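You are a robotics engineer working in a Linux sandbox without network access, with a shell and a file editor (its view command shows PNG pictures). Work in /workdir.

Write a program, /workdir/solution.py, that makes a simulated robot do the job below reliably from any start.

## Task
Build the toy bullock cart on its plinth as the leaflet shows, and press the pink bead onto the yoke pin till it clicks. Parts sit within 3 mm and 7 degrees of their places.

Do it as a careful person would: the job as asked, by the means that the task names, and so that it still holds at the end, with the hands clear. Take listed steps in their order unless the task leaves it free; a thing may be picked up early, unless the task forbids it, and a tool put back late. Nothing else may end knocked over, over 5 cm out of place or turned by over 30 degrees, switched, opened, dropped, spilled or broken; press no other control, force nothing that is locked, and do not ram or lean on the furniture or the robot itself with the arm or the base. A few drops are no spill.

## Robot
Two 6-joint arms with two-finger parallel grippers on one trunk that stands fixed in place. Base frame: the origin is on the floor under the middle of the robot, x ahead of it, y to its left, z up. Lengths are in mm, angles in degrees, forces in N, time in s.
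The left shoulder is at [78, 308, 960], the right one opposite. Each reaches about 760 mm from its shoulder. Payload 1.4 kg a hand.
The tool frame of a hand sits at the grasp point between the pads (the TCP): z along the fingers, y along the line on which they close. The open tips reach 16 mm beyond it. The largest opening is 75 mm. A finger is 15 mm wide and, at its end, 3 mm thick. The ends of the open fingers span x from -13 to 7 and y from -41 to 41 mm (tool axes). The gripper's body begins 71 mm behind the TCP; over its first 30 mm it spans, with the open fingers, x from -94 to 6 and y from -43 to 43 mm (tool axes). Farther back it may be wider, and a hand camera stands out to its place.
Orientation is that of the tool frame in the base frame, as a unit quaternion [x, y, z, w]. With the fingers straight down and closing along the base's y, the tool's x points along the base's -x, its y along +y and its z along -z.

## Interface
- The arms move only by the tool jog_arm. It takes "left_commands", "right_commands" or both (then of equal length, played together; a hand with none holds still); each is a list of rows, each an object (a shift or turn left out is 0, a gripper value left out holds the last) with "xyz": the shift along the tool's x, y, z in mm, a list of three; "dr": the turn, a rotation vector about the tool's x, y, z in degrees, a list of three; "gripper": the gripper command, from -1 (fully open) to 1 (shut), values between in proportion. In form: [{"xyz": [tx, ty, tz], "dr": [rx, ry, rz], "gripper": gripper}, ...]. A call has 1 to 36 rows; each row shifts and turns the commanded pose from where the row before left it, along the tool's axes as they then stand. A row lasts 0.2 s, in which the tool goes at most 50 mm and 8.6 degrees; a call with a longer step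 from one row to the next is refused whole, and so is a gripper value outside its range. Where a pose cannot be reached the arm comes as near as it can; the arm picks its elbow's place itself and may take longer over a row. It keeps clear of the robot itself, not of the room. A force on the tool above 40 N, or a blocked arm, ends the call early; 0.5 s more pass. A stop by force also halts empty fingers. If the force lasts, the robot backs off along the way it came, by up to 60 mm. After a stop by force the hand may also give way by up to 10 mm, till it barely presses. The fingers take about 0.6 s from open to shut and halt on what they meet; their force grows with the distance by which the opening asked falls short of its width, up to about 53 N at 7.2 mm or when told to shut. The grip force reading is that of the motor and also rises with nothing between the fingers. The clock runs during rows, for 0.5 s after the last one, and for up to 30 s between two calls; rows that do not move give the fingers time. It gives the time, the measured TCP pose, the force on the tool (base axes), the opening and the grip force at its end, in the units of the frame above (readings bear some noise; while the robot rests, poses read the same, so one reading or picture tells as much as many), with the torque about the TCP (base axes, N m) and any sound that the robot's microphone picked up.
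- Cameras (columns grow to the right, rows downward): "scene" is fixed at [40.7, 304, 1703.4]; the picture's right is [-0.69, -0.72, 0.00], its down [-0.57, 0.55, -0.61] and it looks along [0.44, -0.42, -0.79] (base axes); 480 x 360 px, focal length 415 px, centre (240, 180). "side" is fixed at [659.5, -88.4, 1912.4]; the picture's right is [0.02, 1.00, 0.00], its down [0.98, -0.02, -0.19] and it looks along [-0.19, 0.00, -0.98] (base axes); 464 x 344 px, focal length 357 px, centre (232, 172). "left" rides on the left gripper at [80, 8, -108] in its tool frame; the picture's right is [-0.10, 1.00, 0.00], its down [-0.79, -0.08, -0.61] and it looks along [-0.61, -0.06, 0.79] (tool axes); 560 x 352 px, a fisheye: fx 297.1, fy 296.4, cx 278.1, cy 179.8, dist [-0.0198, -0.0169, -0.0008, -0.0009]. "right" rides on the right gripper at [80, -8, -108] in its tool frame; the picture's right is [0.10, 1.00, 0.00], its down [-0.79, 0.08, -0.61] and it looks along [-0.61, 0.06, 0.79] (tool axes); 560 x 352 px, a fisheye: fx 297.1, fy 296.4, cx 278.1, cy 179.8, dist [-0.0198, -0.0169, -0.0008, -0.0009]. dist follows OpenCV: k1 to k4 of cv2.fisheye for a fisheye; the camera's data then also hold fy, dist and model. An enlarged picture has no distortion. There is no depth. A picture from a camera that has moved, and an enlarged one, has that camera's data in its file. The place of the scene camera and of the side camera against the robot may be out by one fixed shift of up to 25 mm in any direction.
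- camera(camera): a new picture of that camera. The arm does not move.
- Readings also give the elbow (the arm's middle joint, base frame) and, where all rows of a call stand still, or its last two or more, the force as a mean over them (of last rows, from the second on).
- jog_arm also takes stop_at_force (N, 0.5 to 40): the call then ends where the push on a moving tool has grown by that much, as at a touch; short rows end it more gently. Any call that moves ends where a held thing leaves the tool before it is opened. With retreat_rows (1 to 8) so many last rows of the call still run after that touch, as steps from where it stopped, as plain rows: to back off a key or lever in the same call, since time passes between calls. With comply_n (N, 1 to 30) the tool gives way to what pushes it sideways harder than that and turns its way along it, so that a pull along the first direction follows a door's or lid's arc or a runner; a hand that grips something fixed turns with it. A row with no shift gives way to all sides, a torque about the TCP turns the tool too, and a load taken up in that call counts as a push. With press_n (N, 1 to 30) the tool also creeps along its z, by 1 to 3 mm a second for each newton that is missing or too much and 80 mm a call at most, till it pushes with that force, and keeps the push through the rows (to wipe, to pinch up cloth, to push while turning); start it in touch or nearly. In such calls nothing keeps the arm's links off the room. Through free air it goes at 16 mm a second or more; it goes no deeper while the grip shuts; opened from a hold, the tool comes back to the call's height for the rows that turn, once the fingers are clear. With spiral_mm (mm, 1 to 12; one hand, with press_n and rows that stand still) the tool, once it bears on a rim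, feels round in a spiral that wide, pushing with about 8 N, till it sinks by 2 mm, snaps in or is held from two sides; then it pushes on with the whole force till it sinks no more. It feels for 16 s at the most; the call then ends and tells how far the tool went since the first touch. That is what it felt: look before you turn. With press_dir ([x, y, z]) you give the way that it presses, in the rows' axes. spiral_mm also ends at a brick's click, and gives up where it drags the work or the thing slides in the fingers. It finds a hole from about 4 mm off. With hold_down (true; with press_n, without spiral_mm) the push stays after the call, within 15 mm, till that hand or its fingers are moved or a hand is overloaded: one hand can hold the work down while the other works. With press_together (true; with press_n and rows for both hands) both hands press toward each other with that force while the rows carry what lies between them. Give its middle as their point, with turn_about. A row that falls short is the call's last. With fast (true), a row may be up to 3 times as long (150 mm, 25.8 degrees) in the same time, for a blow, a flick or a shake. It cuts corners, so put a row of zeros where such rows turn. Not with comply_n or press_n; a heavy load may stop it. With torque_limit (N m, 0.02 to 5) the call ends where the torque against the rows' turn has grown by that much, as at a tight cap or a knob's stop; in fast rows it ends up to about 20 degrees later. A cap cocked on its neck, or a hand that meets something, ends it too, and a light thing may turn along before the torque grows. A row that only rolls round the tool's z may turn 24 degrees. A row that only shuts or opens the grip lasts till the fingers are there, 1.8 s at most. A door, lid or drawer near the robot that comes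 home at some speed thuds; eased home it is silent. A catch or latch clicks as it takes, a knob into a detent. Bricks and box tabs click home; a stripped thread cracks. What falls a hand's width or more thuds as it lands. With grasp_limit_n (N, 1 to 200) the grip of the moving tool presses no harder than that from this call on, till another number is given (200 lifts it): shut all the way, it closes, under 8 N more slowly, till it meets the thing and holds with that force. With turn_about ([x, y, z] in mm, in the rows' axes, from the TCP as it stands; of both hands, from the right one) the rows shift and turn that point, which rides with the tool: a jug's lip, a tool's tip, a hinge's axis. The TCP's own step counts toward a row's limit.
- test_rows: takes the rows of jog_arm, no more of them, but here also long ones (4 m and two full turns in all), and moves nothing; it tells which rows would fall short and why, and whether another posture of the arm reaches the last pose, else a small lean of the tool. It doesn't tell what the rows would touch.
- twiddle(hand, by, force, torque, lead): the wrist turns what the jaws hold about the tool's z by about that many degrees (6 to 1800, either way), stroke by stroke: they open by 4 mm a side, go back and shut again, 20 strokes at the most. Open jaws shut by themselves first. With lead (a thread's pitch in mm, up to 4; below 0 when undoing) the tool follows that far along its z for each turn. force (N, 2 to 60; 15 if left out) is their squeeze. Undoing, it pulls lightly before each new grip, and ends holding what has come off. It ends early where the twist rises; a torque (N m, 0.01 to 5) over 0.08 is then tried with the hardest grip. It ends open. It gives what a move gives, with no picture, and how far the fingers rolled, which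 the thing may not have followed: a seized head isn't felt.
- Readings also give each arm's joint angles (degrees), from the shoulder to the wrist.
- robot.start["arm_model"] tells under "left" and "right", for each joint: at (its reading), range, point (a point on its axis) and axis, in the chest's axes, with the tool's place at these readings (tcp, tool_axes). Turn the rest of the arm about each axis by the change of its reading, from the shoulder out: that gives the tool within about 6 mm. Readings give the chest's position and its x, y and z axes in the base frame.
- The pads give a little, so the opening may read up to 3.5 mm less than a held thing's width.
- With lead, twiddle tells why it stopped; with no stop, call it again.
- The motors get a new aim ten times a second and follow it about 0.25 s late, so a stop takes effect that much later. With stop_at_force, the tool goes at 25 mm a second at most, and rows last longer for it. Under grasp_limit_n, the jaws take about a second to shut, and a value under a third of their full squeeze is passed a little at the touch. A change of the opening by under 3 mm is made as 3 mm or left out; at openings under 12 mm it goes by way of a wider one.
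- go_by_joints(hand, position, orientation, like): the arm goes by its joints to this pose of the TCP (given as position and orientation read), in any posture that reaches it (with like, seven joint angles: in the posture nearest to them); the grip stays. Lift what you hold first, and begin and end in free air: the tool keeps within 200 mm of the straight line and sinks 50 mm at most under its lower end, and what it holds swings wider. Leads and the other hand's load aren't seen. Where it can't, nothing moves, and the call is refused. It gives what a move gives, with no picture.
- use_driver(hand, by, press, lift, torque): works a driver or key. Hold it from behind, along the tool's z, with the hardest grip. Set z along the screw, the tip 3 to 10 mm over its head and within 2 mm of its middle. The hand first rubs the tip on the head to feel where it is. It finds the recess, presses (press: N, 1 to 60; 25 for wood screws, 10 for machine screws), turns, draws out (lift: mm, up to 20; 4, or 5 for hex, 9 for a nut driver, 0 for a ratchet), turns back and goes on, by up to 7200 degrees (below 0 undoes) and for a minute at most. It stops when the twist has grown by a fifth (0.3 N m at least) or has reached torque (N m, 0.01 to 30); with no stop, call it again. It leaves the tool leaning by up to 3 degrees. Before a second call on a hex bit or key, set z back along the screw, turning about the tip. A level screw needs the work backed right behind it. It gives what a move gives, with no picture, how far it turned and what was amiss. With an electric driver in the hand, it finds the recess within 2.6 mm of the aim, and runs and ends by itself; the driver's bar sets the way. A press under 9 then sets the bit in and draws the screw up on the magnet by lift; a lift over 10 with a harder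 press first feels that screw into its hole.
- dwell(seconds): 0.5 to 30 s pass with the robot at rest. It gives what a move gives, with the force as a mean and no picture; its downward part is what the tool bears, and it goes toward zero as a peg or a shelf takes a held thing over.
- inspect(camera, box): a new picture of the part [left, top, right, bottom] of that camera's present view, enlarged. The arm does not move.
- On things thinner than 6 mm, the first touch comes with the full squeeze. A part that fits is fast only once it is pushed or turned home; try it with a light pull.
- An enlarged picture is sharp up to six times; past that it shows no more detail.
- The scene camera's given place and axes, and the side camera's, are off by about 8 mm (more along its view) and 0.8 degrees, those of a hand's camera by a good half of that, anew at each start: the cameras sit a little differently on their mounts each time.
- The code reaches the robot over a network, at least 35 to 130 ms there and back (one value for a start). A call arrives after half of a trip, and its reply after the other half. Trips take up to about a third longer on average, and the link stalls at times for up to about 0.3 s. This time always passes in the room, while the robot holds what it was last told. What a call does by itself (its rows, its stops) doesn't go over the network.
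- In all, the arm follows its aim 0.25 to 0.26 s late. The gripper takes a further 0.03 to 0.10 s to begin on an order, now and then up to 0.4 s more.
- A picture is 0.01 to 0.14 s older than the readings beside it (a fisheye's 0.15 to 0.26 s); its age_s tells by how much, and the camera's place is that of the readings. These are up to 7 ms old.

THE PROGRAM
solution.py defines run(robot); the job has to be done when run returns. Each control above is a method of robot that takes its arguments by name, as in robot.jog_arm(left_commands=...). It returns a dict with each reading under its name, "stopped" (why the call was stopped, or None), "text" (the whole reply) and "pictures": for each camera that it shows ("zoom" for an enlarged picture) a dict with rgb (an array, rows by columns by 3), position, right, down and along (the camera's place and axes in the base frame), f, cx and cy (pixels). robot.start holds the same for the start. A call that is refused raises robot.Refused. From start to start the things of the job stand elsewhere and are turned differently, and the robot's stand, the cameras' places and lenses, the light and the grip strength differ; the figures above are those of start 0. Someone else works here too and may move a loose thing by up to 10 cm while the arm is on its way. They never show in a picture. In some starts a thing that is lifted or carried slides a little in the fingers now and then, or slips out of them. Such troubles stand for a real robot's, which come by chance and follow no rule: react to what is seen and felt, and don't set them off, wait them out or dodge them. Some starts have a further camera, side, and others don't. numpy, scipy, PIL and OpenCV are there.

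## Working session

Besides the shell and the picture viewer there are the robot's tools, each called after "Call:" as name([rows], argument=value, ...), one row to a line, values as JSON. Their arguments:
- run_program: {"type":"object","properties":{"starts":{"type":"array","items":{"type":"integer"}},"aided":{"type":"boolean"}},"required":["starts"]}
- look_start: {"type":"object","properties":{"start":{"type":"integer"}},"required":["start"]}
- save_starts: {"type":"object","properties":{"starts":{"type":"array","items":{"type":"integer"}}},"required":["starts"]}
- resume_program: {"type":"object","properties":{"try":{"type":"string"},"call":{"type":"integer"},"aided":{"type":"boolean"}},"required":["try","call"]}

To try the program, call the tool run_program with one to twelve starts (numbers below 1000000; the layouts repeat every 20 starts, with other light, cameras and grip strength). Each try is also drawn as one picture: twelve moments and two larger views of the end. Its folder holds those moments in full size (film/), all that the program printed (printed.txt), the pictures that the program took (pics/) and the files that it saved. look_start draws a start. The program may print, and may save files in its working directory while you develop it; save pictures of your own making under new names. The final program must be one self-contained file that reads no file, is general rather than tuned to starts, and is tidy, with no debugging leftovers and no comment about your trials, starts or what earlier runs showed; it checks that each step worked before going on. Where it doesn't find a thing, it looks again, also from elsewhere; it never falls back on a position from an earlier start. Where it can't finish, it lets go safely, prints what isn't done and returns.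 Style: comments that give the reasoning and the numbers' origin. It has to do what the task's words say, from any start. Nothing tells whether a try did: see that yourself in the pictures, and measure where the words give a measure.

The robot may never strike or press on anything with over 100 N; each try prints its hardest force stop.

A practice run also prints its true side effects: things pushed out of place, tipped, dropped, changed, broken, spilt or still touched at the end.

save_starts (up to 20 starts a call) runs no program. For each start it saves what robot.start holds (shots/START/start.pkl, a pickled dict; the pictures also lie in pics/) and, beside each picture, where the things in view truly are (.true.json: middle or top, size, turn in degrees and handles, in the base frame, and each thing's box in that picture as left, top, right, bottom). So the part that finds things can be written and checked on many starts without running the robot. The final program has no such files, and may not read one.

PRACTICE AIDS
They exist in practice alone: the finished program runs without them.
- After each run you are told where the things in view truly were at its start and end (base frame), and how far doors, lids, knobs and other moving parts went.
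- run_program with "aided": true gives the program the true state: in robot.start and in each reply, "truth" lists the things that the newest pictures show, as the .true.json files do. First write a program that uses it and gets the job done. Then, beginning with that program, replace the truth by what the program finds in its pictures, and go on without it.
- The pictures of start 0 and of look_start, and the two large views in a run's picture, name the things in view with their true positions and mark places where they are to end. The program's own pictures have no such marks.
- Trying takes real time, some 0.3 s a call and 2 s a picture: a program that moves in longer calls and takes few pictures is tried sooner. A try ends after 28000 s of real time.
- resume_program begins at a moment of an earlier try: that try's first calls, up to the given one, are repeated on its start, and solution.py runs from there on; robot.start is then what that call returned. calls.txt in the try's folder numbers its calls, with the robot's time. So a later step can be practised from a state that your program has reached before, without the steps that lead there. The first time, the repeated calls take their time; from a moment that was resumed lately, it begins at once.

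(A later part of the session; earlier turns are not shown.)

```bash
cd /workdir && cat src/f_arm.py
```

```text
# ---------------------------------------------------------------- the arms
# Joints: heading, shoulder, elbow, wrist pitch, wrist yaw, roll. The lengths are those of the robot's arm model.

UPPER_ARM, FOREARM, WRIST, TOOL = (0, 0, 264), (-60, 0, 245), (0, 0, 74), (44, 0, 166.3)
JOINT_AXES, LINKS = (Z, Y, Y, Y, -X, Z), ((20, 0, 0), UPPER_ARM, FOREARM, WRIST, (0, 0, 0), TOOL)
# The stops, less a margin. With the elbow straighter than this the hand sways for seconds, unseen by the readings.
LOWEST, HIGHEST = np.array([-120, -60, 36, -85, -80, -115]) * DEG, np.array([120, 110, 165, 85, 80, 115]) * DEG
# Friction makes a joint stop this far short of its command after a sudden step, and after a steady move (measured).
BAND, LAG = np.array([[0.26, 1.2, 0.8, 0.7, 0.6, 0.5], [0.27, 1.2, 0.95, 1.1, 0.62, 0.55]]) * DEG
SCATTER = np.array([0.3, 0.25, 0.2, 0.18, 0.12, 0.1]) * DEG         # of a small turn; the first joint also has play
TICK = 0.1 * DEG        # joints are read in such steps
STIFFNESS = np.array([80, 80, 80, 10, 10, 10]) * 1000.0     # N mm a radian; from how joints lag under a known push
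HELD_UP = np.array([2.5, 4.5, 4.5, 4.5, 4, 4]) * DEG        # twice the most that a joint falls short in free air
OPEN = 75
GENTLY = 0.1        # of the full speed: 24 mm a second, at which a touch on the table stays far under 40 N


def link_poses(side, joints):
    """The frames at the shoulder, elbow, wrist pitch, wrist centre (twice) and TCP."""
    pose, poses = shift(60, 300 * side, 960), []
    for axis, link, angle in zip(JOINT_AXES, LINKS, np.moveaxis(joints, -1, 0)):
        pose = pose @ turn(axis, angle) @ shift(link)
        poses.append(pose)
    return poses


def joints_for(side, poses):
    """The joint angles that give these TCP poses, with the elbow up; NaN beyond the arm's reach."""
    x, y, z = np.moveaxis(poses[..., :3, :3], (-1, -2), (0, 1))
    wrist = TOOL[0] * -x + TOOL[2] * -z + np.moveaxis(poses[..., :3, 3] - (60, 300 * side, 960), -1, 0)
    heading = np.arctan2(wrist[1], wrist[0])
    cos, sin = np.cos(heading), np.sin(heading)
    pitch = np.arctan2(cos * z[0] + sin * z[1], z[2]) % (2 * np.pi)
    yaw = np.arcsin(np.clip(cos * z[1] - sin * z[0], -1, 1))
    roll = np.arctan2(cos * x[1] - sin * x[0], cos * y[1] - sin * y[0])
    out = np.hypot(wrist[0], wrist[1]) - LINKS[0][0] - WRIST[2] * np.sin(pitch)
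    up, upper, fore = wrist[2] - WRIST[2] * np.cos(pitch), UPPER_ARM[2], np.linalg.norm(FOREARM)
    bend = (out ** 2 + up ** 2 - upper ** 2 - fore ** 2) / (2 * upper * fore)
    bend = np.arccos(np.where(abs(bend) < 1, bend, np.nan))
    shoulder = np.arctan2(out, up) - np.arctan2(fore * np.sin(bend), upper + fore * np.cos(bend))
    elbow = bend - np.arctan2(FOREARM[0], FOREARM[2])
    return np.stack([heading, shoulder, elbow, pitch - shoulder - elbow, yaw, roll], -1)


def strain(joints):
    """The cost of a posture: 0 well within the joints' ranges, rising toward their ends, infinite beyond."""
    room = np.minimum(joints - LOWEST, HIGHEST - joints) / DEG
    cost = np.sum(np.clip(1 - room / (10, 10, 22, 12, 20, 14), 0, 1) ** 2, -1)
    return np.where(np.all(room > 0, -1), 4 * cost, np.inf)


def camera_pose(data):
    axes = np.c_[data['right'], data['down'], data['along']]
    return frame(Rotation.from_matrix(axes).as_matrix(), data['position'])


class Camera(Node):
    """A camera; its given place is off by a little that stays the same throughout."""

    def __init__(self, world, robot, name, hand=None):
        super().__init__(world, name)
        self.robot, self.hand, self.lens = robot, hand, robot.start['pictures'][name]
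        self.mount = camera_pose(self.lens) if hand is None else inverse(hand.reading) @ camera_pose(self.lens)
        self.put(hand, self.mount, *((0.8, 16) if hand is None else (0.5, 3.5)))

    def box(self, points):
        """The corners of the part of the camera's view that holds these points, as far as they are in it."""
        lens, size = self.lens, np.array(self.lens['rgb'].shape[1::-1])
        seen = carry(inverse(self.pose()), points)
        off_axis = np.minimum(angle_between(seen, Z), 80 * DEG)[:, None]
        pixels = (lens['cx'], lens['cy']) + lens['f'] * unit(seen[:, :2]) * (off_axis if 'dist' in lens else np.tan(off_axis))
        low, high = np.clip(pixels.min(0), 0, size), np.clip(pixels.max(0), 0, size)
        half = np.maximum((high - low) / 2, size / 12)          # it is sharp up to six times
        middle = np.clip((low + high) / 2, half, size - half)
        return np.array([middle - half, middle + half]).astype(int)

    def zoom(self, points):
        return Picture(self.robot.inspect(camera=self.name, box=self.box(points).ravel().tolist())['pictures']['zoom'], self)

    def preview(self, points):
        """The view that a hand's enlarged picture of these points would have."""
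        lens, size = self.lens, np.full(2, self.lens['rgb'].shape[1])
        corners = np.array(list(itertools.product(*(self.box(points) - (lens['cx'], lens['cy'])).T))) / lens['f']
        corners = unit(corners) * np.tan(np.minimum(np.linalg.norm(corners, axis=1, keepdims=True), 1.1))
        focal = size[0] / np.ptp(corners, axis=0).max()
        return View(self, focal, (size - focal * (corners.min(0) + corners.max(0))) / 2, size)


class Hand(Node):
    """An arm. Its node is the true tool frame: the reading, turned and shifted about the TCP (in base axes) by an
    error of which one part lasts and one part wanders as the arm moves."""

    LASTING, WANDERING = np.repeat([3.5 * DEG, 6], 3), np.repeat([1.1 * DEG, 3.5], 3)
    SETTLE = 2      # rows of rest after a move; before that the hand still swings and pictures lag

    def __init__(self, world, robot, name):
        super().__init__(world, name, size=12)
        self.robot, self.side, self.held, self.clicked = robot, 1 if name == 'left' else -1, None, False
        self.errors, self.reading = np.zeros(12), None
        world.spread[self.slots, self.slots] = np.diag(np.r_[self.LASTING, self.WANDERING] ** 2)
        self.fingers = [Node(world, 'finger', finger_shape(side), 0) for side in (1, -1)]
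        palm = Node(world, 'palm', palm_shape(), 0)
        self.limbs = [Node(world, 'limb', Shape([rod('unknown', -np.array(link), (0, 0, 0), 50)], 30, 30), 0) for link in LINKS[1:4]]
        for node in self.fingers + [palm]:
            node.parent = self
        self.body = self.fingers + [palm] + self.limbs
        world.scenery += self.body
        world.hands.append(self)
        self.take_in(robot.start)
        self.camera = Camera(world, robot, name, self)
        self.band, self.lag = BAND.copy(), LAG.copy()
        self.lose_aim()

    def motion(self):
        motion = np.zeros((6, len(self.belief.spread)))
        motion[:, self.slots] = np.tile(adjoint(shift(self.local[:3, 3])), 2)
        return motion

    def correct(self, step):
        self.errors = self.errors + step
        self.local = self.true_pose(self.reading)

    def true_pose(self, reading, sign=1):
        """The true pose at a reading, or with sign -1 the reading at a true pose."""
        error = sign * (self.errors[:6] + self.errors[6:])
        return frame(turn(error[:3])[:3, :3] @ reading[..., :3, :3], reading[..., :3, 3] + error[3:])

    def joints_for(self, poses):
        return joints_for(self.side, self.true_pose(poses, -1))

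    def wander(self, travel):
        """The wandering error is renewed over some 200 mm of travel."""
        keep, slots, spread = np.exp(-travel / 200), slice(self.slots.start + 6, self.slots.stop), self.belief.spread
        spread[slots] *= keep
        spread[:, slots] *= keep
        spread[slots, slots] += np.diag(self.WANDERING ** 2 * (1 - keep ** 2))
        self.errors = self.errors * np.repeat([1, keep], 6)

    def stand(self, joints, width):
        """Sets the arm's frames to a posture, a real or an imagined one."""
        poses = link_poses(self.side, joints)
        if self.reading is not None:
            step = inverse(self.reading) @ poses[-1]
            self.wander(np.linalg.norm(step[:3, 3]) + 200 * np.linalg.norm(rotvec(step)))
        self.joints, self.width, self.reading, self.local = joints, width, poses[-1], self.true_pose(poses[-1])
        for finger, side in zip(self.fingers, (1, -1)):
            finger.local = shift(0, side * width / 2, 0)
        for limb, pose in zip(self.limbs, poses[1:]):
            limb.local = pose

    def take_in(self, reply):
        """Takes the pose from the joints' readings; the reading of the pose itself has more noise."""
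        heading, shoulder, _, elbow, pitch, yaw, roll = np.array(reply[self.name + '_joint angles']) * DEG
        self.stand(np.array([-self.side * heading, shoulder, elbow, pitch, self.side * (yaw - 90 * DEG), -self.side * roll]),
                   reply[self.name + '_grip_width'])

    def lose_aim(self):
        """The aim is the posture to which the motors pull. It can't be read, only reckoned from the rows sent (which
        add up to aim + bias) and from where the joints stop. Once the robot has set it by itself, that starts anew."""
        self.aim, self.bias, self.aim_known = self.joints.copy(), np.zeros(6), np.zeros(6, bool)

    def rows(self, aims, paces):
        """Rows that take the aim through these postures, straight in the joints and at such shares of the full speed."""
        joints, self.aim = [self.aim + self.bias], aims[-1]
        for aim, pace in zip(np.add(aims, self.bias), np.broadcast_to(paces, len(aims))):
            for count in itertools.count(1):
                poses = link_poses(self.side, np.linspace(joints[-1], aim, count + 1))[-1]
                moves = inverse(poses[:-1]) @ poses[1:]
                size = max(np.linalg.norm(moves[:, :3, 3], axis=1).max() / 48, np.linalg.norm(rotvec(moves), axis=1).max() / (8.4 * DEG))
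                if size < pace:
                    break
            joints += list(np.linspace(joints[-1], aim, count + 1)[1:])
        poses = link_poses(self.side, np.array(joints))[-1]
        moves = inverse(poses[:-1]) @ poses[1:]
        return [{'xyz': xyz, 'dr': dr} for xyz, dr in zip(moves[:, :3, 3].tolist(), (rotvec(moves) / DEG).tolist())]

    def send(self, rows):
        """Plays rows."""
        for first in range(0, len(rows), 36):
            try:
                reply = self.robot.jog_arm(**{self.name + '_commands': rows[first:first + 36]})
            except self.robot.Refused as refusal:
                self.lose_aim()
                raise Trouble(f'a move was refused: {refusal}')
            stopped, self.clicked = reply['stopped'], self.clicked or 'click' in reply['text'].lower()
            if stopped and self.held is not None:
                reply = self.robot.dwell(seconds=0.6)       # if the part is gone, the fingers show it by then
            for hand in self.belief.hands:      # an arm at rest creeps, too
                hand.take_in(reply)
            if stopped:
                self.lose_aim()
            for hand in self.belief.hands:
                hand.check_hold()
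            if stopped:
                raise Trouble(f'the {self.name} arm was {stopped}')

    def check_hold(self):
        """Fingers that lose a part shut all the way."""
        if self.held is not None and self.width < 1.5:
            part, self.held = self.held, None
            part.hand_over(None)
            part.local, part.checked = self.belief.settle(part.shape, part.local), False
            raise Trouble(f'the {part.name} slipped out of the {self.name} hand')

    def relax(self, *rows):
        """Takes the aim back to the joints, so that the arm no longer pushes; then plays these rows."""
        self.send(self.rows([self.joints], 1) + list(rows))

    def go(self, path, pace=1.0, opening=None, free=True):
        """Goes through these postures. Each joint's aim leads by what friction takes in its direction, and by nothing
        where it is to stand; at a slow pace that lead is taken up first, so that the joints start together.
        A free move is one that should touch nothing."""
        aims, last, far = [self.aim], self.joints, np.sum(abs(np.diff([self.joints, *path], axis=0))) > 15 * DEG
        paces = []
        for joints, speed in zip(path, np.broadcast_to(pace, len(path))):
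            change = joints - last
            ways = np.sign(change) * (abs(change) > TICK)
            if speed < 1 and np.any(abs(last + 0.9 * ways * self.band - aims[-1]) > 0.6 * self.band):
                aims.append(last + 0.9 * ways * self.band)
                paces.append(max(speed, 0.4))
            aims.append(joints + ways * self.lag)
            paces.append(speed)
            last = joints
        rows = self.rows(aims[1:], paces) + [{} for _ in range(self.SETTLE if far else 1)]
        if opening is not None:
            rows[0]['gripper'] = 1 - 2 * opening / OPEN
        self.send(rows)
        if free and (self.held is None or not self.held.large):       # under the plinth's weight the arm sags
            if self.aim_known.all() and np.any(abs(last - self.joints) > HELD_UP):
                log('      held up', ((last - self.joints) / DEG).round(1))
                self.relax()
                self.lose_aim()
                raise Trouble(f'something holds the {self.name} arm up')
            known = self.aim_known
            self.learn_friction(self.lag, LAG, ways * (abs(change) > 3 * TICK), last - self.joints, 0.25)
            # A bias that outlasts long moves is a fault in the sum of the rows.
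            self.bias = self.bias * np.where(known, 0.7 if far else 1, 0.1)

    def learn_friction(self, band, usual, ways, miss, gain):
        """A joint that falls short has its aim elsewhere than reckoned, or a wider band. The bias is bounded,
        since it may just as well be a touch that holds the joint back."""
        most = np.where(self.aim_known, 2, 6) * DEG
        bias = np.clip(self.bias + abs(ways) * np.where(self.aim_known, gain, 0.8) * miss, -most, most)
        band[:] = np.clip(band + 0.3 * gain * self.aim_known * ways * miss, 0.7 * usual, 1.4 * usual)
        self.aim, self.bias, self.aim_known = self.aim + self.bias - bias, bias, self.aim_known | (ways != 0)

    def nudge(self, change):
        """Turns some joints a little while friction holds the rest. From rest a joint jumps by half a degree at least,
        so smaller turns are made by a pulse of one row: the drive passes on 0.6 of that, and the joint makes 0.7 of
        what lies beyond its band. Returns False if the joints act as though the hand had met something."""
        start, ways, small = self.joints, np.sign(change), abs(change) < 0.65 * DEG
        change = np.where(small, change, change - 0.15 * DEG * ways)        # going too far would cost more
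        lead = np.where(small, (change / 0.7 + ways * self.band) / 0.6, change + ways * self.band)
        aims = [start + lead, start + ~small * lead, start + ~small * change]
        if np.any(abs(self.aim - start) > 0.5 * self.band):
            aims.insert(0, start)
        self.send(self.rows(aims, 1))
        miss = start + change - self.joints + 0.5 * TICK * ways * (self.joints == start)
        if np.any(self.aim_known & (abs(miss) > 1.3 * DEG + 0.15 * abs(change))):
            log('      nudge blocked', (miss / DEG).round(1))
            self.relax()
            return False
        self.learn_friction(self.band, BAND, ways, miss / np.where(small, 0.7, 1), np.where(small, 0.45, 0.25))
        return True

    def line(self, start, end):
        """Postures along the straight line between two true poses."""
        count = int(np.linalg.norm(end[:3, 3] - start[:3, 3]) / 30) + 1
        shares = np.arange(1, count + 1) / count
        path = self.joints_for(shift(np.outer(shares, end[:3, 3] - start[:3, 3])) @ start @ turn(rotvec(inverse(start) @ end), shares))
        # Planning keeps a margin that may be used up here.
        if not np.all((path > LOWEST - np.array([3, 3, 10, 3, 6, 3]) * DEG) & (path < HIGHEST + 3 * DEG)):
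            raise Trouble(f'the {self.name} arm does not reach')
        return list(path)

    def slide(self, *poses, pace=0.6, **options):
        """Goes to true poses in straight lines, all at one pace or each at its own."""
        lines = list(map(self.line, (self.pose(), *poses), poses))
        self.go(sum(lines, []), np.repeat(np.broadcast_to(pace, len(poses)), [len(line) for line in lines]), **options)

    def withdraw(self, move, pace=0.4):
        """Gets away from a touch by that shift or, where the arm can't do so, by rising from the shoulder."""
        try:
            path = self.line(self.pose(), shift(move) @ self.pose())
        except Trouble:
            path = [self.joints - np.eye(6)[1] * np.linalg.norm(move) / 450]
        self.go(path, pace, free=False)

    def rates(self, points):
        """How points that ride on the tool move as each joint turns (joints, points, 3)."""
        places = carry(self.true_pose(link_poses(self.side, self.joints + 1e-4 * np.eye(7, 6))[-1]), points)
        return (places[:6] - places[6]) / 1e-4

    def leader(self, points, way):
        """The joint that moves these points most nearly along that line, and by how much for each radian."""
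        rates = self.rates(points).mean(1)
        joint = np.argmax(abs(unit(rates[:5]) @ way))
        return joint, rates[joint] @ way

    def fewest_turns(self, points, miss, tolerance, way=None):
        """The change of joints that makes up for the miss of these points best, counting the scatter and the tilt that
        each joint brings. If a way is given, the joint that leads along it is free, and only the miss across it counts."""
        rates, free = self.rates(points), [] if way is None else [self.leader(points, way)[0]]
        if way is not None:     # it matters less that the points arrive together
            rates, miss = (v - 0.6 * ((v - v.mean(-2, keepdims=True)) @ way)[..., None] * way for v in (rates, miss))
        best = (np.inf, None)
        for count in range(4):
            for joints in itertools.combinations([joint for joint in range(6) if joint not in free], count):
                joints, change = list(joints), np.zeros(6)
                change[joints + free] = np.linalg.lstsq(rates[joints + free].reshape(-1, miss.size).T, miss.ravel(), 1e-6)[0]
                left = np.linalg.norm(miss - np.tensordot(change, rates, 1), axis=1).max()
                if count == 0 and left < tolerance:
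                    return change, True
                tilt = np.linalg.norm([change[0], change[1:4].sum(), change[4], 0.4 * change[5]]) / DEG
                scatter = ((SCATTER ** 2 + (0.15 * change) ** 2) * dot(rates, rates).mean(1) + 0.02) @ (abs(change) > TICK / 2)
                cost = left ** 2 + 0.15 * (scatter + tilt ** 2)
                if count and cost < best[0]:
                    best = cost, change
        return best[1], False

    def trim(self, points, targets, tolerance, way=None, gap=0):
        """Brings points that ride on the tool to their targets, step by step and with as few joints as will do,
        while friction holds the others. With a way (outward), they stop about that gap short of the targets, where
        one joint alone can take them on: its path is then free of scatter. Returns how far they were moved (infinite
        after a touch)."""
        start = carry(self.pose(), points)
        for _ in range(6):
            change, done = self.fewest_turns(points, targets - carry(self.pose(), points), tolerance, way)
            if way is not None:
                joint, rate = self.leader(points, way)
                change[joint] += gap / rate
                change[joint] *= not -gap < change[joint] * rate < 0.55 * gap
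                done = done and change[joint] == 0
            log('      trim', (targets - carry(self.pose(), points)).round(1).tolist(), (change / DEG).round(2), done)
            if done:
                break
            if not self.nudge(change * (abs(change) > 0.3 * TICK)):
                return np.inf
        return np.linalg.norm(carry(self.pose(), points) - start, axis=1).max()

    def led_on(self, points, way, distance):
        """The posture in which the leading joint alone has moved these points that far along the way."""
        joint, rate = self.leader(points, way)
        return self.joints + np.eye(6)[joint] * distance / rate

    def stab(self, points, targets, way, depth):
        """Takes the points on by the leading joint alone till they are 3 mm past the targets, then straight on."""
        entered = self.led_on(points, way, np.mean((targets - carry(self.pose(), points)) @ way) - 3)
        pose = self.true_pose(link_poses(self.side, entered)[-1])
        end = shift(np.mean(targets - carry(pose, points), 0) - depth * way) @ pose
        self.go([entered] + self.line(pose, end), GENTLY, free=False)

    def bear(self, point, loads):
        """Bears on what the hand touches with each load in turn: a force (N) at that point of the tool and a torque
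        (N mm) about it, in base axes. The wrist is so soft that an aim which merely lay beyond the touch would bend it;
        instead each joint's aim leads by its share of the load."""
        tools = self.true_pose(link_poses(self.side, self.joints + 1e-4 * np.eye(7, 6))[-1]) @ shift(point)
        rates = np.c_[tools[:6, :3, 3] - tools[6, :3, 3], rotvec(tools[:6] @ inverse(tools[6]))] / 1e-4
        leads = np.asarray(loads) @ rates.T / STIFFNESS
        leads += self.band * np.clip(3 * leads / self.band, -1, 1)
        self.send(self.rows(list(self.joints + leads), 0.35) + [{}])

    def grip(self, opening):
        self.relax({'gripper': 1 - 2 * opening / OPEN}, {})
```

```bash
cd /workdir && cat src/g_plan.py
```

```text
# ---------------------------------------------------------------- planning grasps and ways

class Grasps:
    """All ways to hold a kind of part: tool poses in its frame (grasps, symmetric copies), widths and costs."""

    def __init__(self, kind):
        points, found = kind.shape.points, []
        for point, closing, cost in kind.pinches:
            for side in (1, -1)[:1 if kind.round else 2]:
                across = along(side * np.array(closing), point) @ turn(X, 90 * DEG)
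                x, y, z = carry(inverse(across), points).T
                spans = abs(y[np.hypot(x, z) < (7 if cost >= BY_EDGES else 4)])
                width = 2 * spans[spans < max(15, spans.min() + 3)].max()
                near = points[abs(y) > width / 2 - 0.5]
                for angle, depth in itertools.product(range(0, 360, 12), (3, 8, 11.5, 13.5)):
                    tool = across @ turn(Y, angle * DEG) @ shift(0, 0, -depth)
                    if self.fits(carry(inverse(tool), near), width) and carry(inverse(tool), kind.shape.extremes)[:, 2].min() > -62:
                        found.append((tool, width, cost + 0.8 * (depth / 11.5) ** 6, depth))
        tools, self.widths, self.costs, self.depths = map(np.array, zip(*found))
        self.tools = kind.copies @ tools[:, None]

    @staticmethod
    def fits(points, width):
        """Whether fingers that close to that width meet the part nowhere but at the pinch."""
        x, y, z = points.T
        back, front, inner, outer = finger_spans(z)
        gap = abs(y) - width / 2
        return not np.any((z < 17.5) & (x > back - 1.5) & (x < front + 1.5) & (gap > inner + 0.7) & (gap < outer + 8))


def cover_hand():
    """Balls (x, y, z, radius, finger) that cover the hand, with margins that grow away from the fingertips."""
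    balls, z = [], 14.0
    while z > -70:
        back, front, _, outer = finger_spans(z)
        radius = max(2, 0.5 * outer)
        balls += [(x, side * (outer - radius), z, radius + 0.5 + 0.05 * (16 - z), side) for side in (1, -1)
                  for x in np.linspace(back + radius, front - radius, int((front - back) / radius / 1.9) + 1)]
        z -= 1.7 * radius
    balls += [(x, y, -83, 19, 0) for x in (-84, -57, -30, -3) for y in (-39, -13, 13, 39)]
    balls += [(-44, 0, z, 38, 0) for z in (-110, -135)] + [(-44, 0, -166, 54, 0)]
    balls += [(x, 0, -119, 17, 0) for x in (10, 32, 54)] + [(x, y, -114, 21, 0) for x in (72, 84) for y in (-6, 6)]
    return np.array(balls)


HAND_BALLS = cover_hand()
CHEST_FRONT, CHEST_TOP, FOREARM_RADIUS, BACK_OFF = 125, 965, 55, 45        # the last: how far from a grasp the open hand waits


def hand_balls(tools, openings):
    return carry(tools, HAND_BALLS[:, :3] + np.asarray(openings)[..., None, None] / 2 * HAND_BALLS[:, 4:] * Y)


def forearm_balls(side, joints):
    elbow, wrist = (pose[:, None, :3, 3] for pose in link_poses(side, joints)[1:3])
    return wrist + np.linspace(0, 1, 6)[:, None] * (elbow - wrist)


def arm_balls(side, joints, openings):
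    """Centres and radii of the balls of the hand and the forearm, in each of these postures."""
    return (np.hstack([hand_balls(link_poses(side, joints)[-1], openings), forearm_balls(side, joints)]),
            np.r_[HAND_BALLS[:, 3], np.full(6, FOREARM_RADIUS)])


class Room:
    """Tells how far an arm stays from the things on the table, from the table and from the robot's chest."""

    FAR = 30

    def __init__(self, world, without=None):
        things = [thing for thing in world.scenery if isinstance(thing, Thing) and not thing.rides_on(without)]
        self.world, self.points = world, np.vstack([np.zeros((1, 3))] + [carry(thing.pose(), thing.shape.points) for thing in things])
        # The larger a ball, the thinner the cloud of points that will do for it.
        self.trees = [cKDTree(self.points[np.unique(self.points // size @ (1, 1e4, 1e8), return_index=True)[1]], balanced_tree=False)
                      for size in (1, 3, 8)]

    def gaps(self, centres, radii, far=FAR):
        gaps = np.minimum(centres[..., 2] - TABLE_TOP, np.maximum(centres[..., 0] - CHEST_FRONT, centres[..., 2] - CHEST_TOP))
        gaps, classes = np.minimum((gaps - radii).min(1), far), np.digitize(radii, (8, 25))
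        for size in np.unique(classes)[::-1]:
            these, clear = classes == size, gaps > -5
            distances = self.trees[size].query(centres[clear][:, these], distance_upper_bound=radii[these].max() + far)[0]
            gaps[clear] = np.minimum(gaps[clear], (distances - radii[these]).min(1))
        return gaps

    def arm_gaps(self, hand, joints, openings):
        return self.gaps(*arm_balls(hand.side, joints, openings))

    def crowding(self, tools, openings, lift, graze=1.5, exact=True):
        """The cost of tight room for the hand at each of these poses: the open hand comes or goes along its z, the part
        along the lift. The arm is soft, so it may graze things by a little. If not exact, only the ground counts."""
        centres, radii = hand_balls(tools, openings), HAND_BALLS[:, 3]
        back, costs = -BACK_OFF * tools[:, None, :3, 2], np.zeros(len(tools))
        for move, weight, few in ((0 * back, 4, 1), (0.3 * back, 1, 3), (back, 1, 5), (0 * back + lift, 1, 3))[:4 if exact else 1]:
            keep, these = np.isfinite(costs), (radii > 10) | (np.arange(len(radii)) % few == 0)
            moved = centres[keep][:, these] + move[keep]
            gaps = self.gaps(moved, radii[these], 8) if exact else (moved[..., 2] - self.world.ground(moved) - radii[these]).min(1, initial=8)
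            costs[keep] += np.where(gaps > -graze, weight * (np.exp(-gaps / 3) - np.exp(-8 / 3)), np.inf)
        return costs

    def costs(self, hands, tools, openings, station, **options):
        """The cost, by hand and pose, of taking or leaving a part with the tool at these poses."""
        costs = np.array([awkwardness(hand, tools, station.lift(), station.upright) for hand in hands])
        for hand, own in zip(hands, costs):
            these = np.flatnonzero(np.isfinite(own))
            own[these[self.gaps(forearm_balls(hand.side, hand.joints_for(tools[these])), np.full(6, FOREARM_RADIUS), 1) < 0]] = np.inf
        these = np.isfinite(costs).any(0)
        costs[:, these] += self.crowding(tools[these], openings[these], station.lift(), **options)
        return costs


def awkwardness(hand, tools, lift, upright):
    """The cost of the tool's lean, and of the arm's postures as it comes to each of these poses and leaves it."""
    lifts, costs = np.broadcast_to(lift, tools.shape[:-2] + (3,)), strain(hand.joints_for(tools))
    these = np.isfinite(costs) & (tools[..., 2, 2] < 0.1)
    tools, costs[~these] = tools[these], np.inf
    ends = strain(hand.joints_for(np.array([tools @ shift(-BACK_OFF * Z), shift(lifts[these]) @ tools])))
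    costs[these] = np.maximum(costs[these], ends.max(0)) + upright * (angle_between(tools[:, :3, 2], -Z) / (45 * DEG)) ** 2
    return costs


def outside_cart(points):
    """How far points (in the plinth's frame) lie outside the plinth and the lanes along which the wheels come."""
    flat = points[..., :2]
    return np.minimum((abs(flat) - PLINTH_HALF).max(-1), (abs(flat - (BED_X, 0)) - (22, 105)).max(-1))


class Station:
    """A pose in which a part rests: on the ground (no base), or fitted to a base along its own z, that deep.
    The tips are the points of the part that go in first; unless given, the end of a peg."""

    def __init__(self, base, local, depth=0.0, tips=None, play=0.4, upright=1):
        self.base, self.local, self.depth, self.play, self.upright = base, local, depth, play, upright
        self.tips = np.array([-depth * Z] if tips is None else tips, float)

    def pose(self):
        return self.local if self.base is None else self.base.pose() @ self.local

    def way_out(self):
        return Z if self.base is None else self.pose()[:3, 2]

    def mouths(self):
        """Where the tips are as they first touch."""
        return carry(self.pose(), self.tips + self.depth * Z)

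    def lift(self):
        return (self.depth + 22) * self.way_out()

    def copy_for(self, part):
        """The symmetric copy of this pose that the part is nearest to."""
        poses = inverse(self.pose() @ part.kind.copies) @ part.pose()
        return part.kind.copies[np.argmax(np.trace(poses, axis1=1, axis2=2))]

    def misfit(self, part):
        """The part's pose relative to its place."""
        return inverse(self.pose()) @ part.pose() @ inverse(self.copy_for(part))

    def miss(self, part):
        """Where its tips are, from their places and along the station's axes."""
        return carry(self.misfit(part), self.tips) - self.tips

    def tilt(self, part):
        misfit = self.misfit(part)
        return angle_between(misfit[:3, 2], Z) if part.kind.round else np.linalg.norm(rotvec(misfit))

    def holds(self, part):
        """Whether the part sits here, with some margin to the 3 mm and 7 degrees that are allowed."""
        miss = self.miss(part)
        return abs(miss[:, 2]).max() < 2.3 and np.linalg.norm(miss[:, :2], axis=1).max() < 2.2 + self.play and self.tilt(part) < 6 * DEG

    def engages(self, part):
        """Whether the part has at least begun to go in."""
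        miss = self.miss(part)
        return (np.all((miss[:, 2] > -4) & (miss[:, 2] < self.depth - 3)) and self.tilt(part) < 14 * DEG
                and np.linalg.norm(miss[:, :2], axis=1).max() < 2.6 + self.play)

    def assume(self, part, height, doubt):
        """Takes the part to be in here, that high (give or take the doubt) and turned about its axis as it was."""
        misfit, axis = self.misfit(part), abs(self.local[:3, 2])
        local = self.local @ shift(height * Z) @ turn(Z, np.arctan2(misfit[1, 0], misfit[0, 0])) @ self.copy_for(part)
        tilt = min(2.5, 150 * self.play / part.shape.reach)
        part.put(self.base, local, tilt + axis * (4 if part.kind.round else 0.5), self.play + axis * (doubt - self.play))


class Route:
    """The cheapest way to bring a part to one of its goals, if need be by putting it down and taking it anew."""

    REGRASP = 7

    def __init__(self, world, hands, part, goals, spare):
        self.world, self.hands, self.part, self.goals, self.spare = world, hands, part, goals, spare
        self.room = Room(world, part)
        if part.kind.grasps is None:
            part.kind.grasps = Grasps(part.kind)
        if goals is None:       # anywhere out of the way
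            spots = self.spots(part.kind.steady_turns)
            self.goals = goals = spots[::len(spots) // 17 + 1]
        self.grasps, self.stations = part.kind.grasps, list(goals)
        self.tables, self.exact = [self.table(goal, True).min(-1) for goal in goals], set(range(len(goals)))

    def opening(self, width, station):
        """Fingers that leave a fitted part open less than those that come for a loose one."""
        return np.clip(width + (5 if station.depth and station in self.goals else self.spare), 13, OPEN)

    def table(self, station, exact):
        """Costs by hand, grasp and symmetric copy."""
        tools, shape = (station.pose() @ self.grasps.tools).reshape(-1, 4, 4), self.grasps.tools.shape[:2]
        openings = self.opening(np.repeat(self.grasps.widths, shape[1]), station)
        return self.room.costs(self.hands, tools, openings, station, exact=exact).reshape(2, *shape) + self.grasps.costs[:, None] / 2

    def spots(self, turns):
        """Free, level places within easy reach, with the part turned in all these ways; and the free holes made for it."""
        world, shape, points = self.world, self.part.shape, self.room.trees[1].data
        if self.part.large:
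            return [Station(None, pose) for pose in world.plinth_stops]
        grid = np.array([(x, y, 0.0) for x in range(260, 600, 10) for y in range(-600, 600, 10)])
        rims = world.ground(grid[:, None] + (0.7 * shape.reach + 8) * SPREAD_OUT[::5])
        grid[:, 2], free = rims.max(1), np.zeros(len(grid))
        for level in np.unique(grid[:, 2]):
            these = grid[:, 2] == level
            free[these] = cKDTree(points[points[:, 2] > level + 3, :2]).query(grid[these, :2])[0] - shape.reach
        handy = abs(np.hypot(grid[:, 0] - 60, abs(grid[:, 1]) - 300) - 420)
        worth = np.minimum(free, 60) - 0.2 * handy
        worth[(np.ptp(rims, axis=1) > 0) | (free < 5) | ~world.on_table(grid, 0.7 * shape.reach + np.array([30, 55]))] = -np.inf
        for pose in world.plinth.pose(), world.plinth_place:
            worth[outside_cart(carry(inverse(pose), grid)) < shape.reach + 15] = -np.inf
        stations = [Station(tray, pose, -shape.points[:, 2].min()) for tray, pose in self.part.homes
                    if self.part not in world.racked
                    and self.room.trees[0].query(carry(tray.pose() @ pose, 20 * Z))[0] > 14]
        for side in (1, 1, 1, -1, -1, -1, -1, 0, 0):        # some for each hand, some between them
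            here = np.where(side * grid[:, 1] > 0 if side else abs(grid[:, 1]) < 220, worth, -np.inf)
            if here.max() > -np.inf:
                point = grid[here.argmax()]
                worth[np.linalg.norm(grid - point, axis=1) < 70] = -np.inf
                poses = world.settle(shape, shift(point) @ turns @ shift(-shape.middle))
                stations += [Station(None, pose) for pose in poses]
        return stations

    def best(self, first_costs):
        """The number of the best next station and the whole cost, given what it costs to get to each station."""
        totals = first_costs(True)
        if totals[:len(self.goals)].min() < self.REGRASP + 2:
            return totals[:len(self.goals)].argmin(), totals[:len(self.goals)].min()
        if len(self.stations) == len(self.goals):
            self.stations += self.spots(self.part.kind.steady_turns)
            self.tables += [self.table(station, False).min(-1) for station in self.stations[len(self.goals):]]
        while True:
            tables = np.array(self.tables)
            to_go = np.where(np.arange(len(tables)) < len(self.goals), 0, np.inf)
            for _ in range(3):
                holding = (tables + to_go[:, None, None]).min(0)
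                to_go = np.minimum(to_go, (tables + holding).min((1, 2)) + self.REGRASP)
            totals = first_costs(False) + to_go
            chain = [totals.argmin()]
            while chain[-1] >= len(self.goals) and len(chain) < 4:
                chain.append(np.argmin((tables[chain[-1]] + tables).min((1, 2)) + to_go + np.isin(range(len(tables)), chain) * 99))
            if self.exact.issuperset(chain) or totals.min() == np.inf:
                return chain[0], totals.min()
            for number in set(chain) - self.exact:
                self.tables[number] = self.table(self.stations[number], True).min(-1)
                self.exact.add(number)

    def pick(self, station):
        """The hand, the grasp's width and its tool pose (in the part's frame) to take the part from where it rests.
        A grasp that has been used before has evidently not done the job, so others are preferred."""
        table = self.table(station, True)
        for hand, grasp in self.part.grips:
            changes = inverse(grasp) @ self.grasps.tools
            distances = np.linalg.norm(changes[..., :3, 3], axis=-1) / 12 + np.linalg.norm(changes[..., :3, :3] - np.eye(3), axis=(2, 3))
            table[self.hands.index(hand)] += 3 * np.exp(-distances.min(1, keepdims=True) / 0.6)
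        number, cost = self.best(lambda _: (table.min(-1) + np.array(self.tables)).min((1, 2)))
        if cost == np.inf:
            return None
        hand, grasp, copy = np.unravel_index(np.argmin(table + self.tables[number][..., None]), table.shape)
        self.cost, self.next = cost, self.stations[number]
        return self.hands[hand], self.grasps.widths[grasp], self.grasps.tools[grasp, copy]

    def put(self, hand):
        """The next station for the part as it really sits in the hand, and the symmetric copy to go for."""
        tools, known, self.room = self.part.kind.copies @ inverse(self.part.local), {}, Room(self.world, self.part)

        def costs(number):
            station, exact = self.stations[number], number in self.exact
            if (number, exact) not in known:
                openings = np.full(len(tools), self.opening(hand.width + 1, station))
                known[number, exact] = self.room.costs([hand], station.pose() @ tools, openings, station, graze=4, exact=exact)[0]
            return known[number, exact]

        number, cost = self.best(lambda _: np.array([costs(number).min() for number in range(len(self.stations))]))
        if cost < np.inf:
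            return self.stations[number], self.part.kind.copies[costs(number).argmin()]
        # It is held so awkwardly that it can only be let go just above a free place, however it may then fall.
        for station in self.spots(turn(Z, np.arange(-60, 61, 30) * DEG) @ frame(self.part.pose()[:3, :3])):
            for height in (0, 6, 14) * (not station.depth):
                tool = shift(height * Z) @ station.pose() @ inverse(self.part.local)
                if self.room.costs([hand], tool[None], np.array([hand.width + 8]), station, graze=4)[0, 0] < np.inf:
                    return Station(None, shift(height * Z) @ station.pose()), np.eye(4)
        raise Trouble(f'there is no place for the {self.part.name} as it is held')
```

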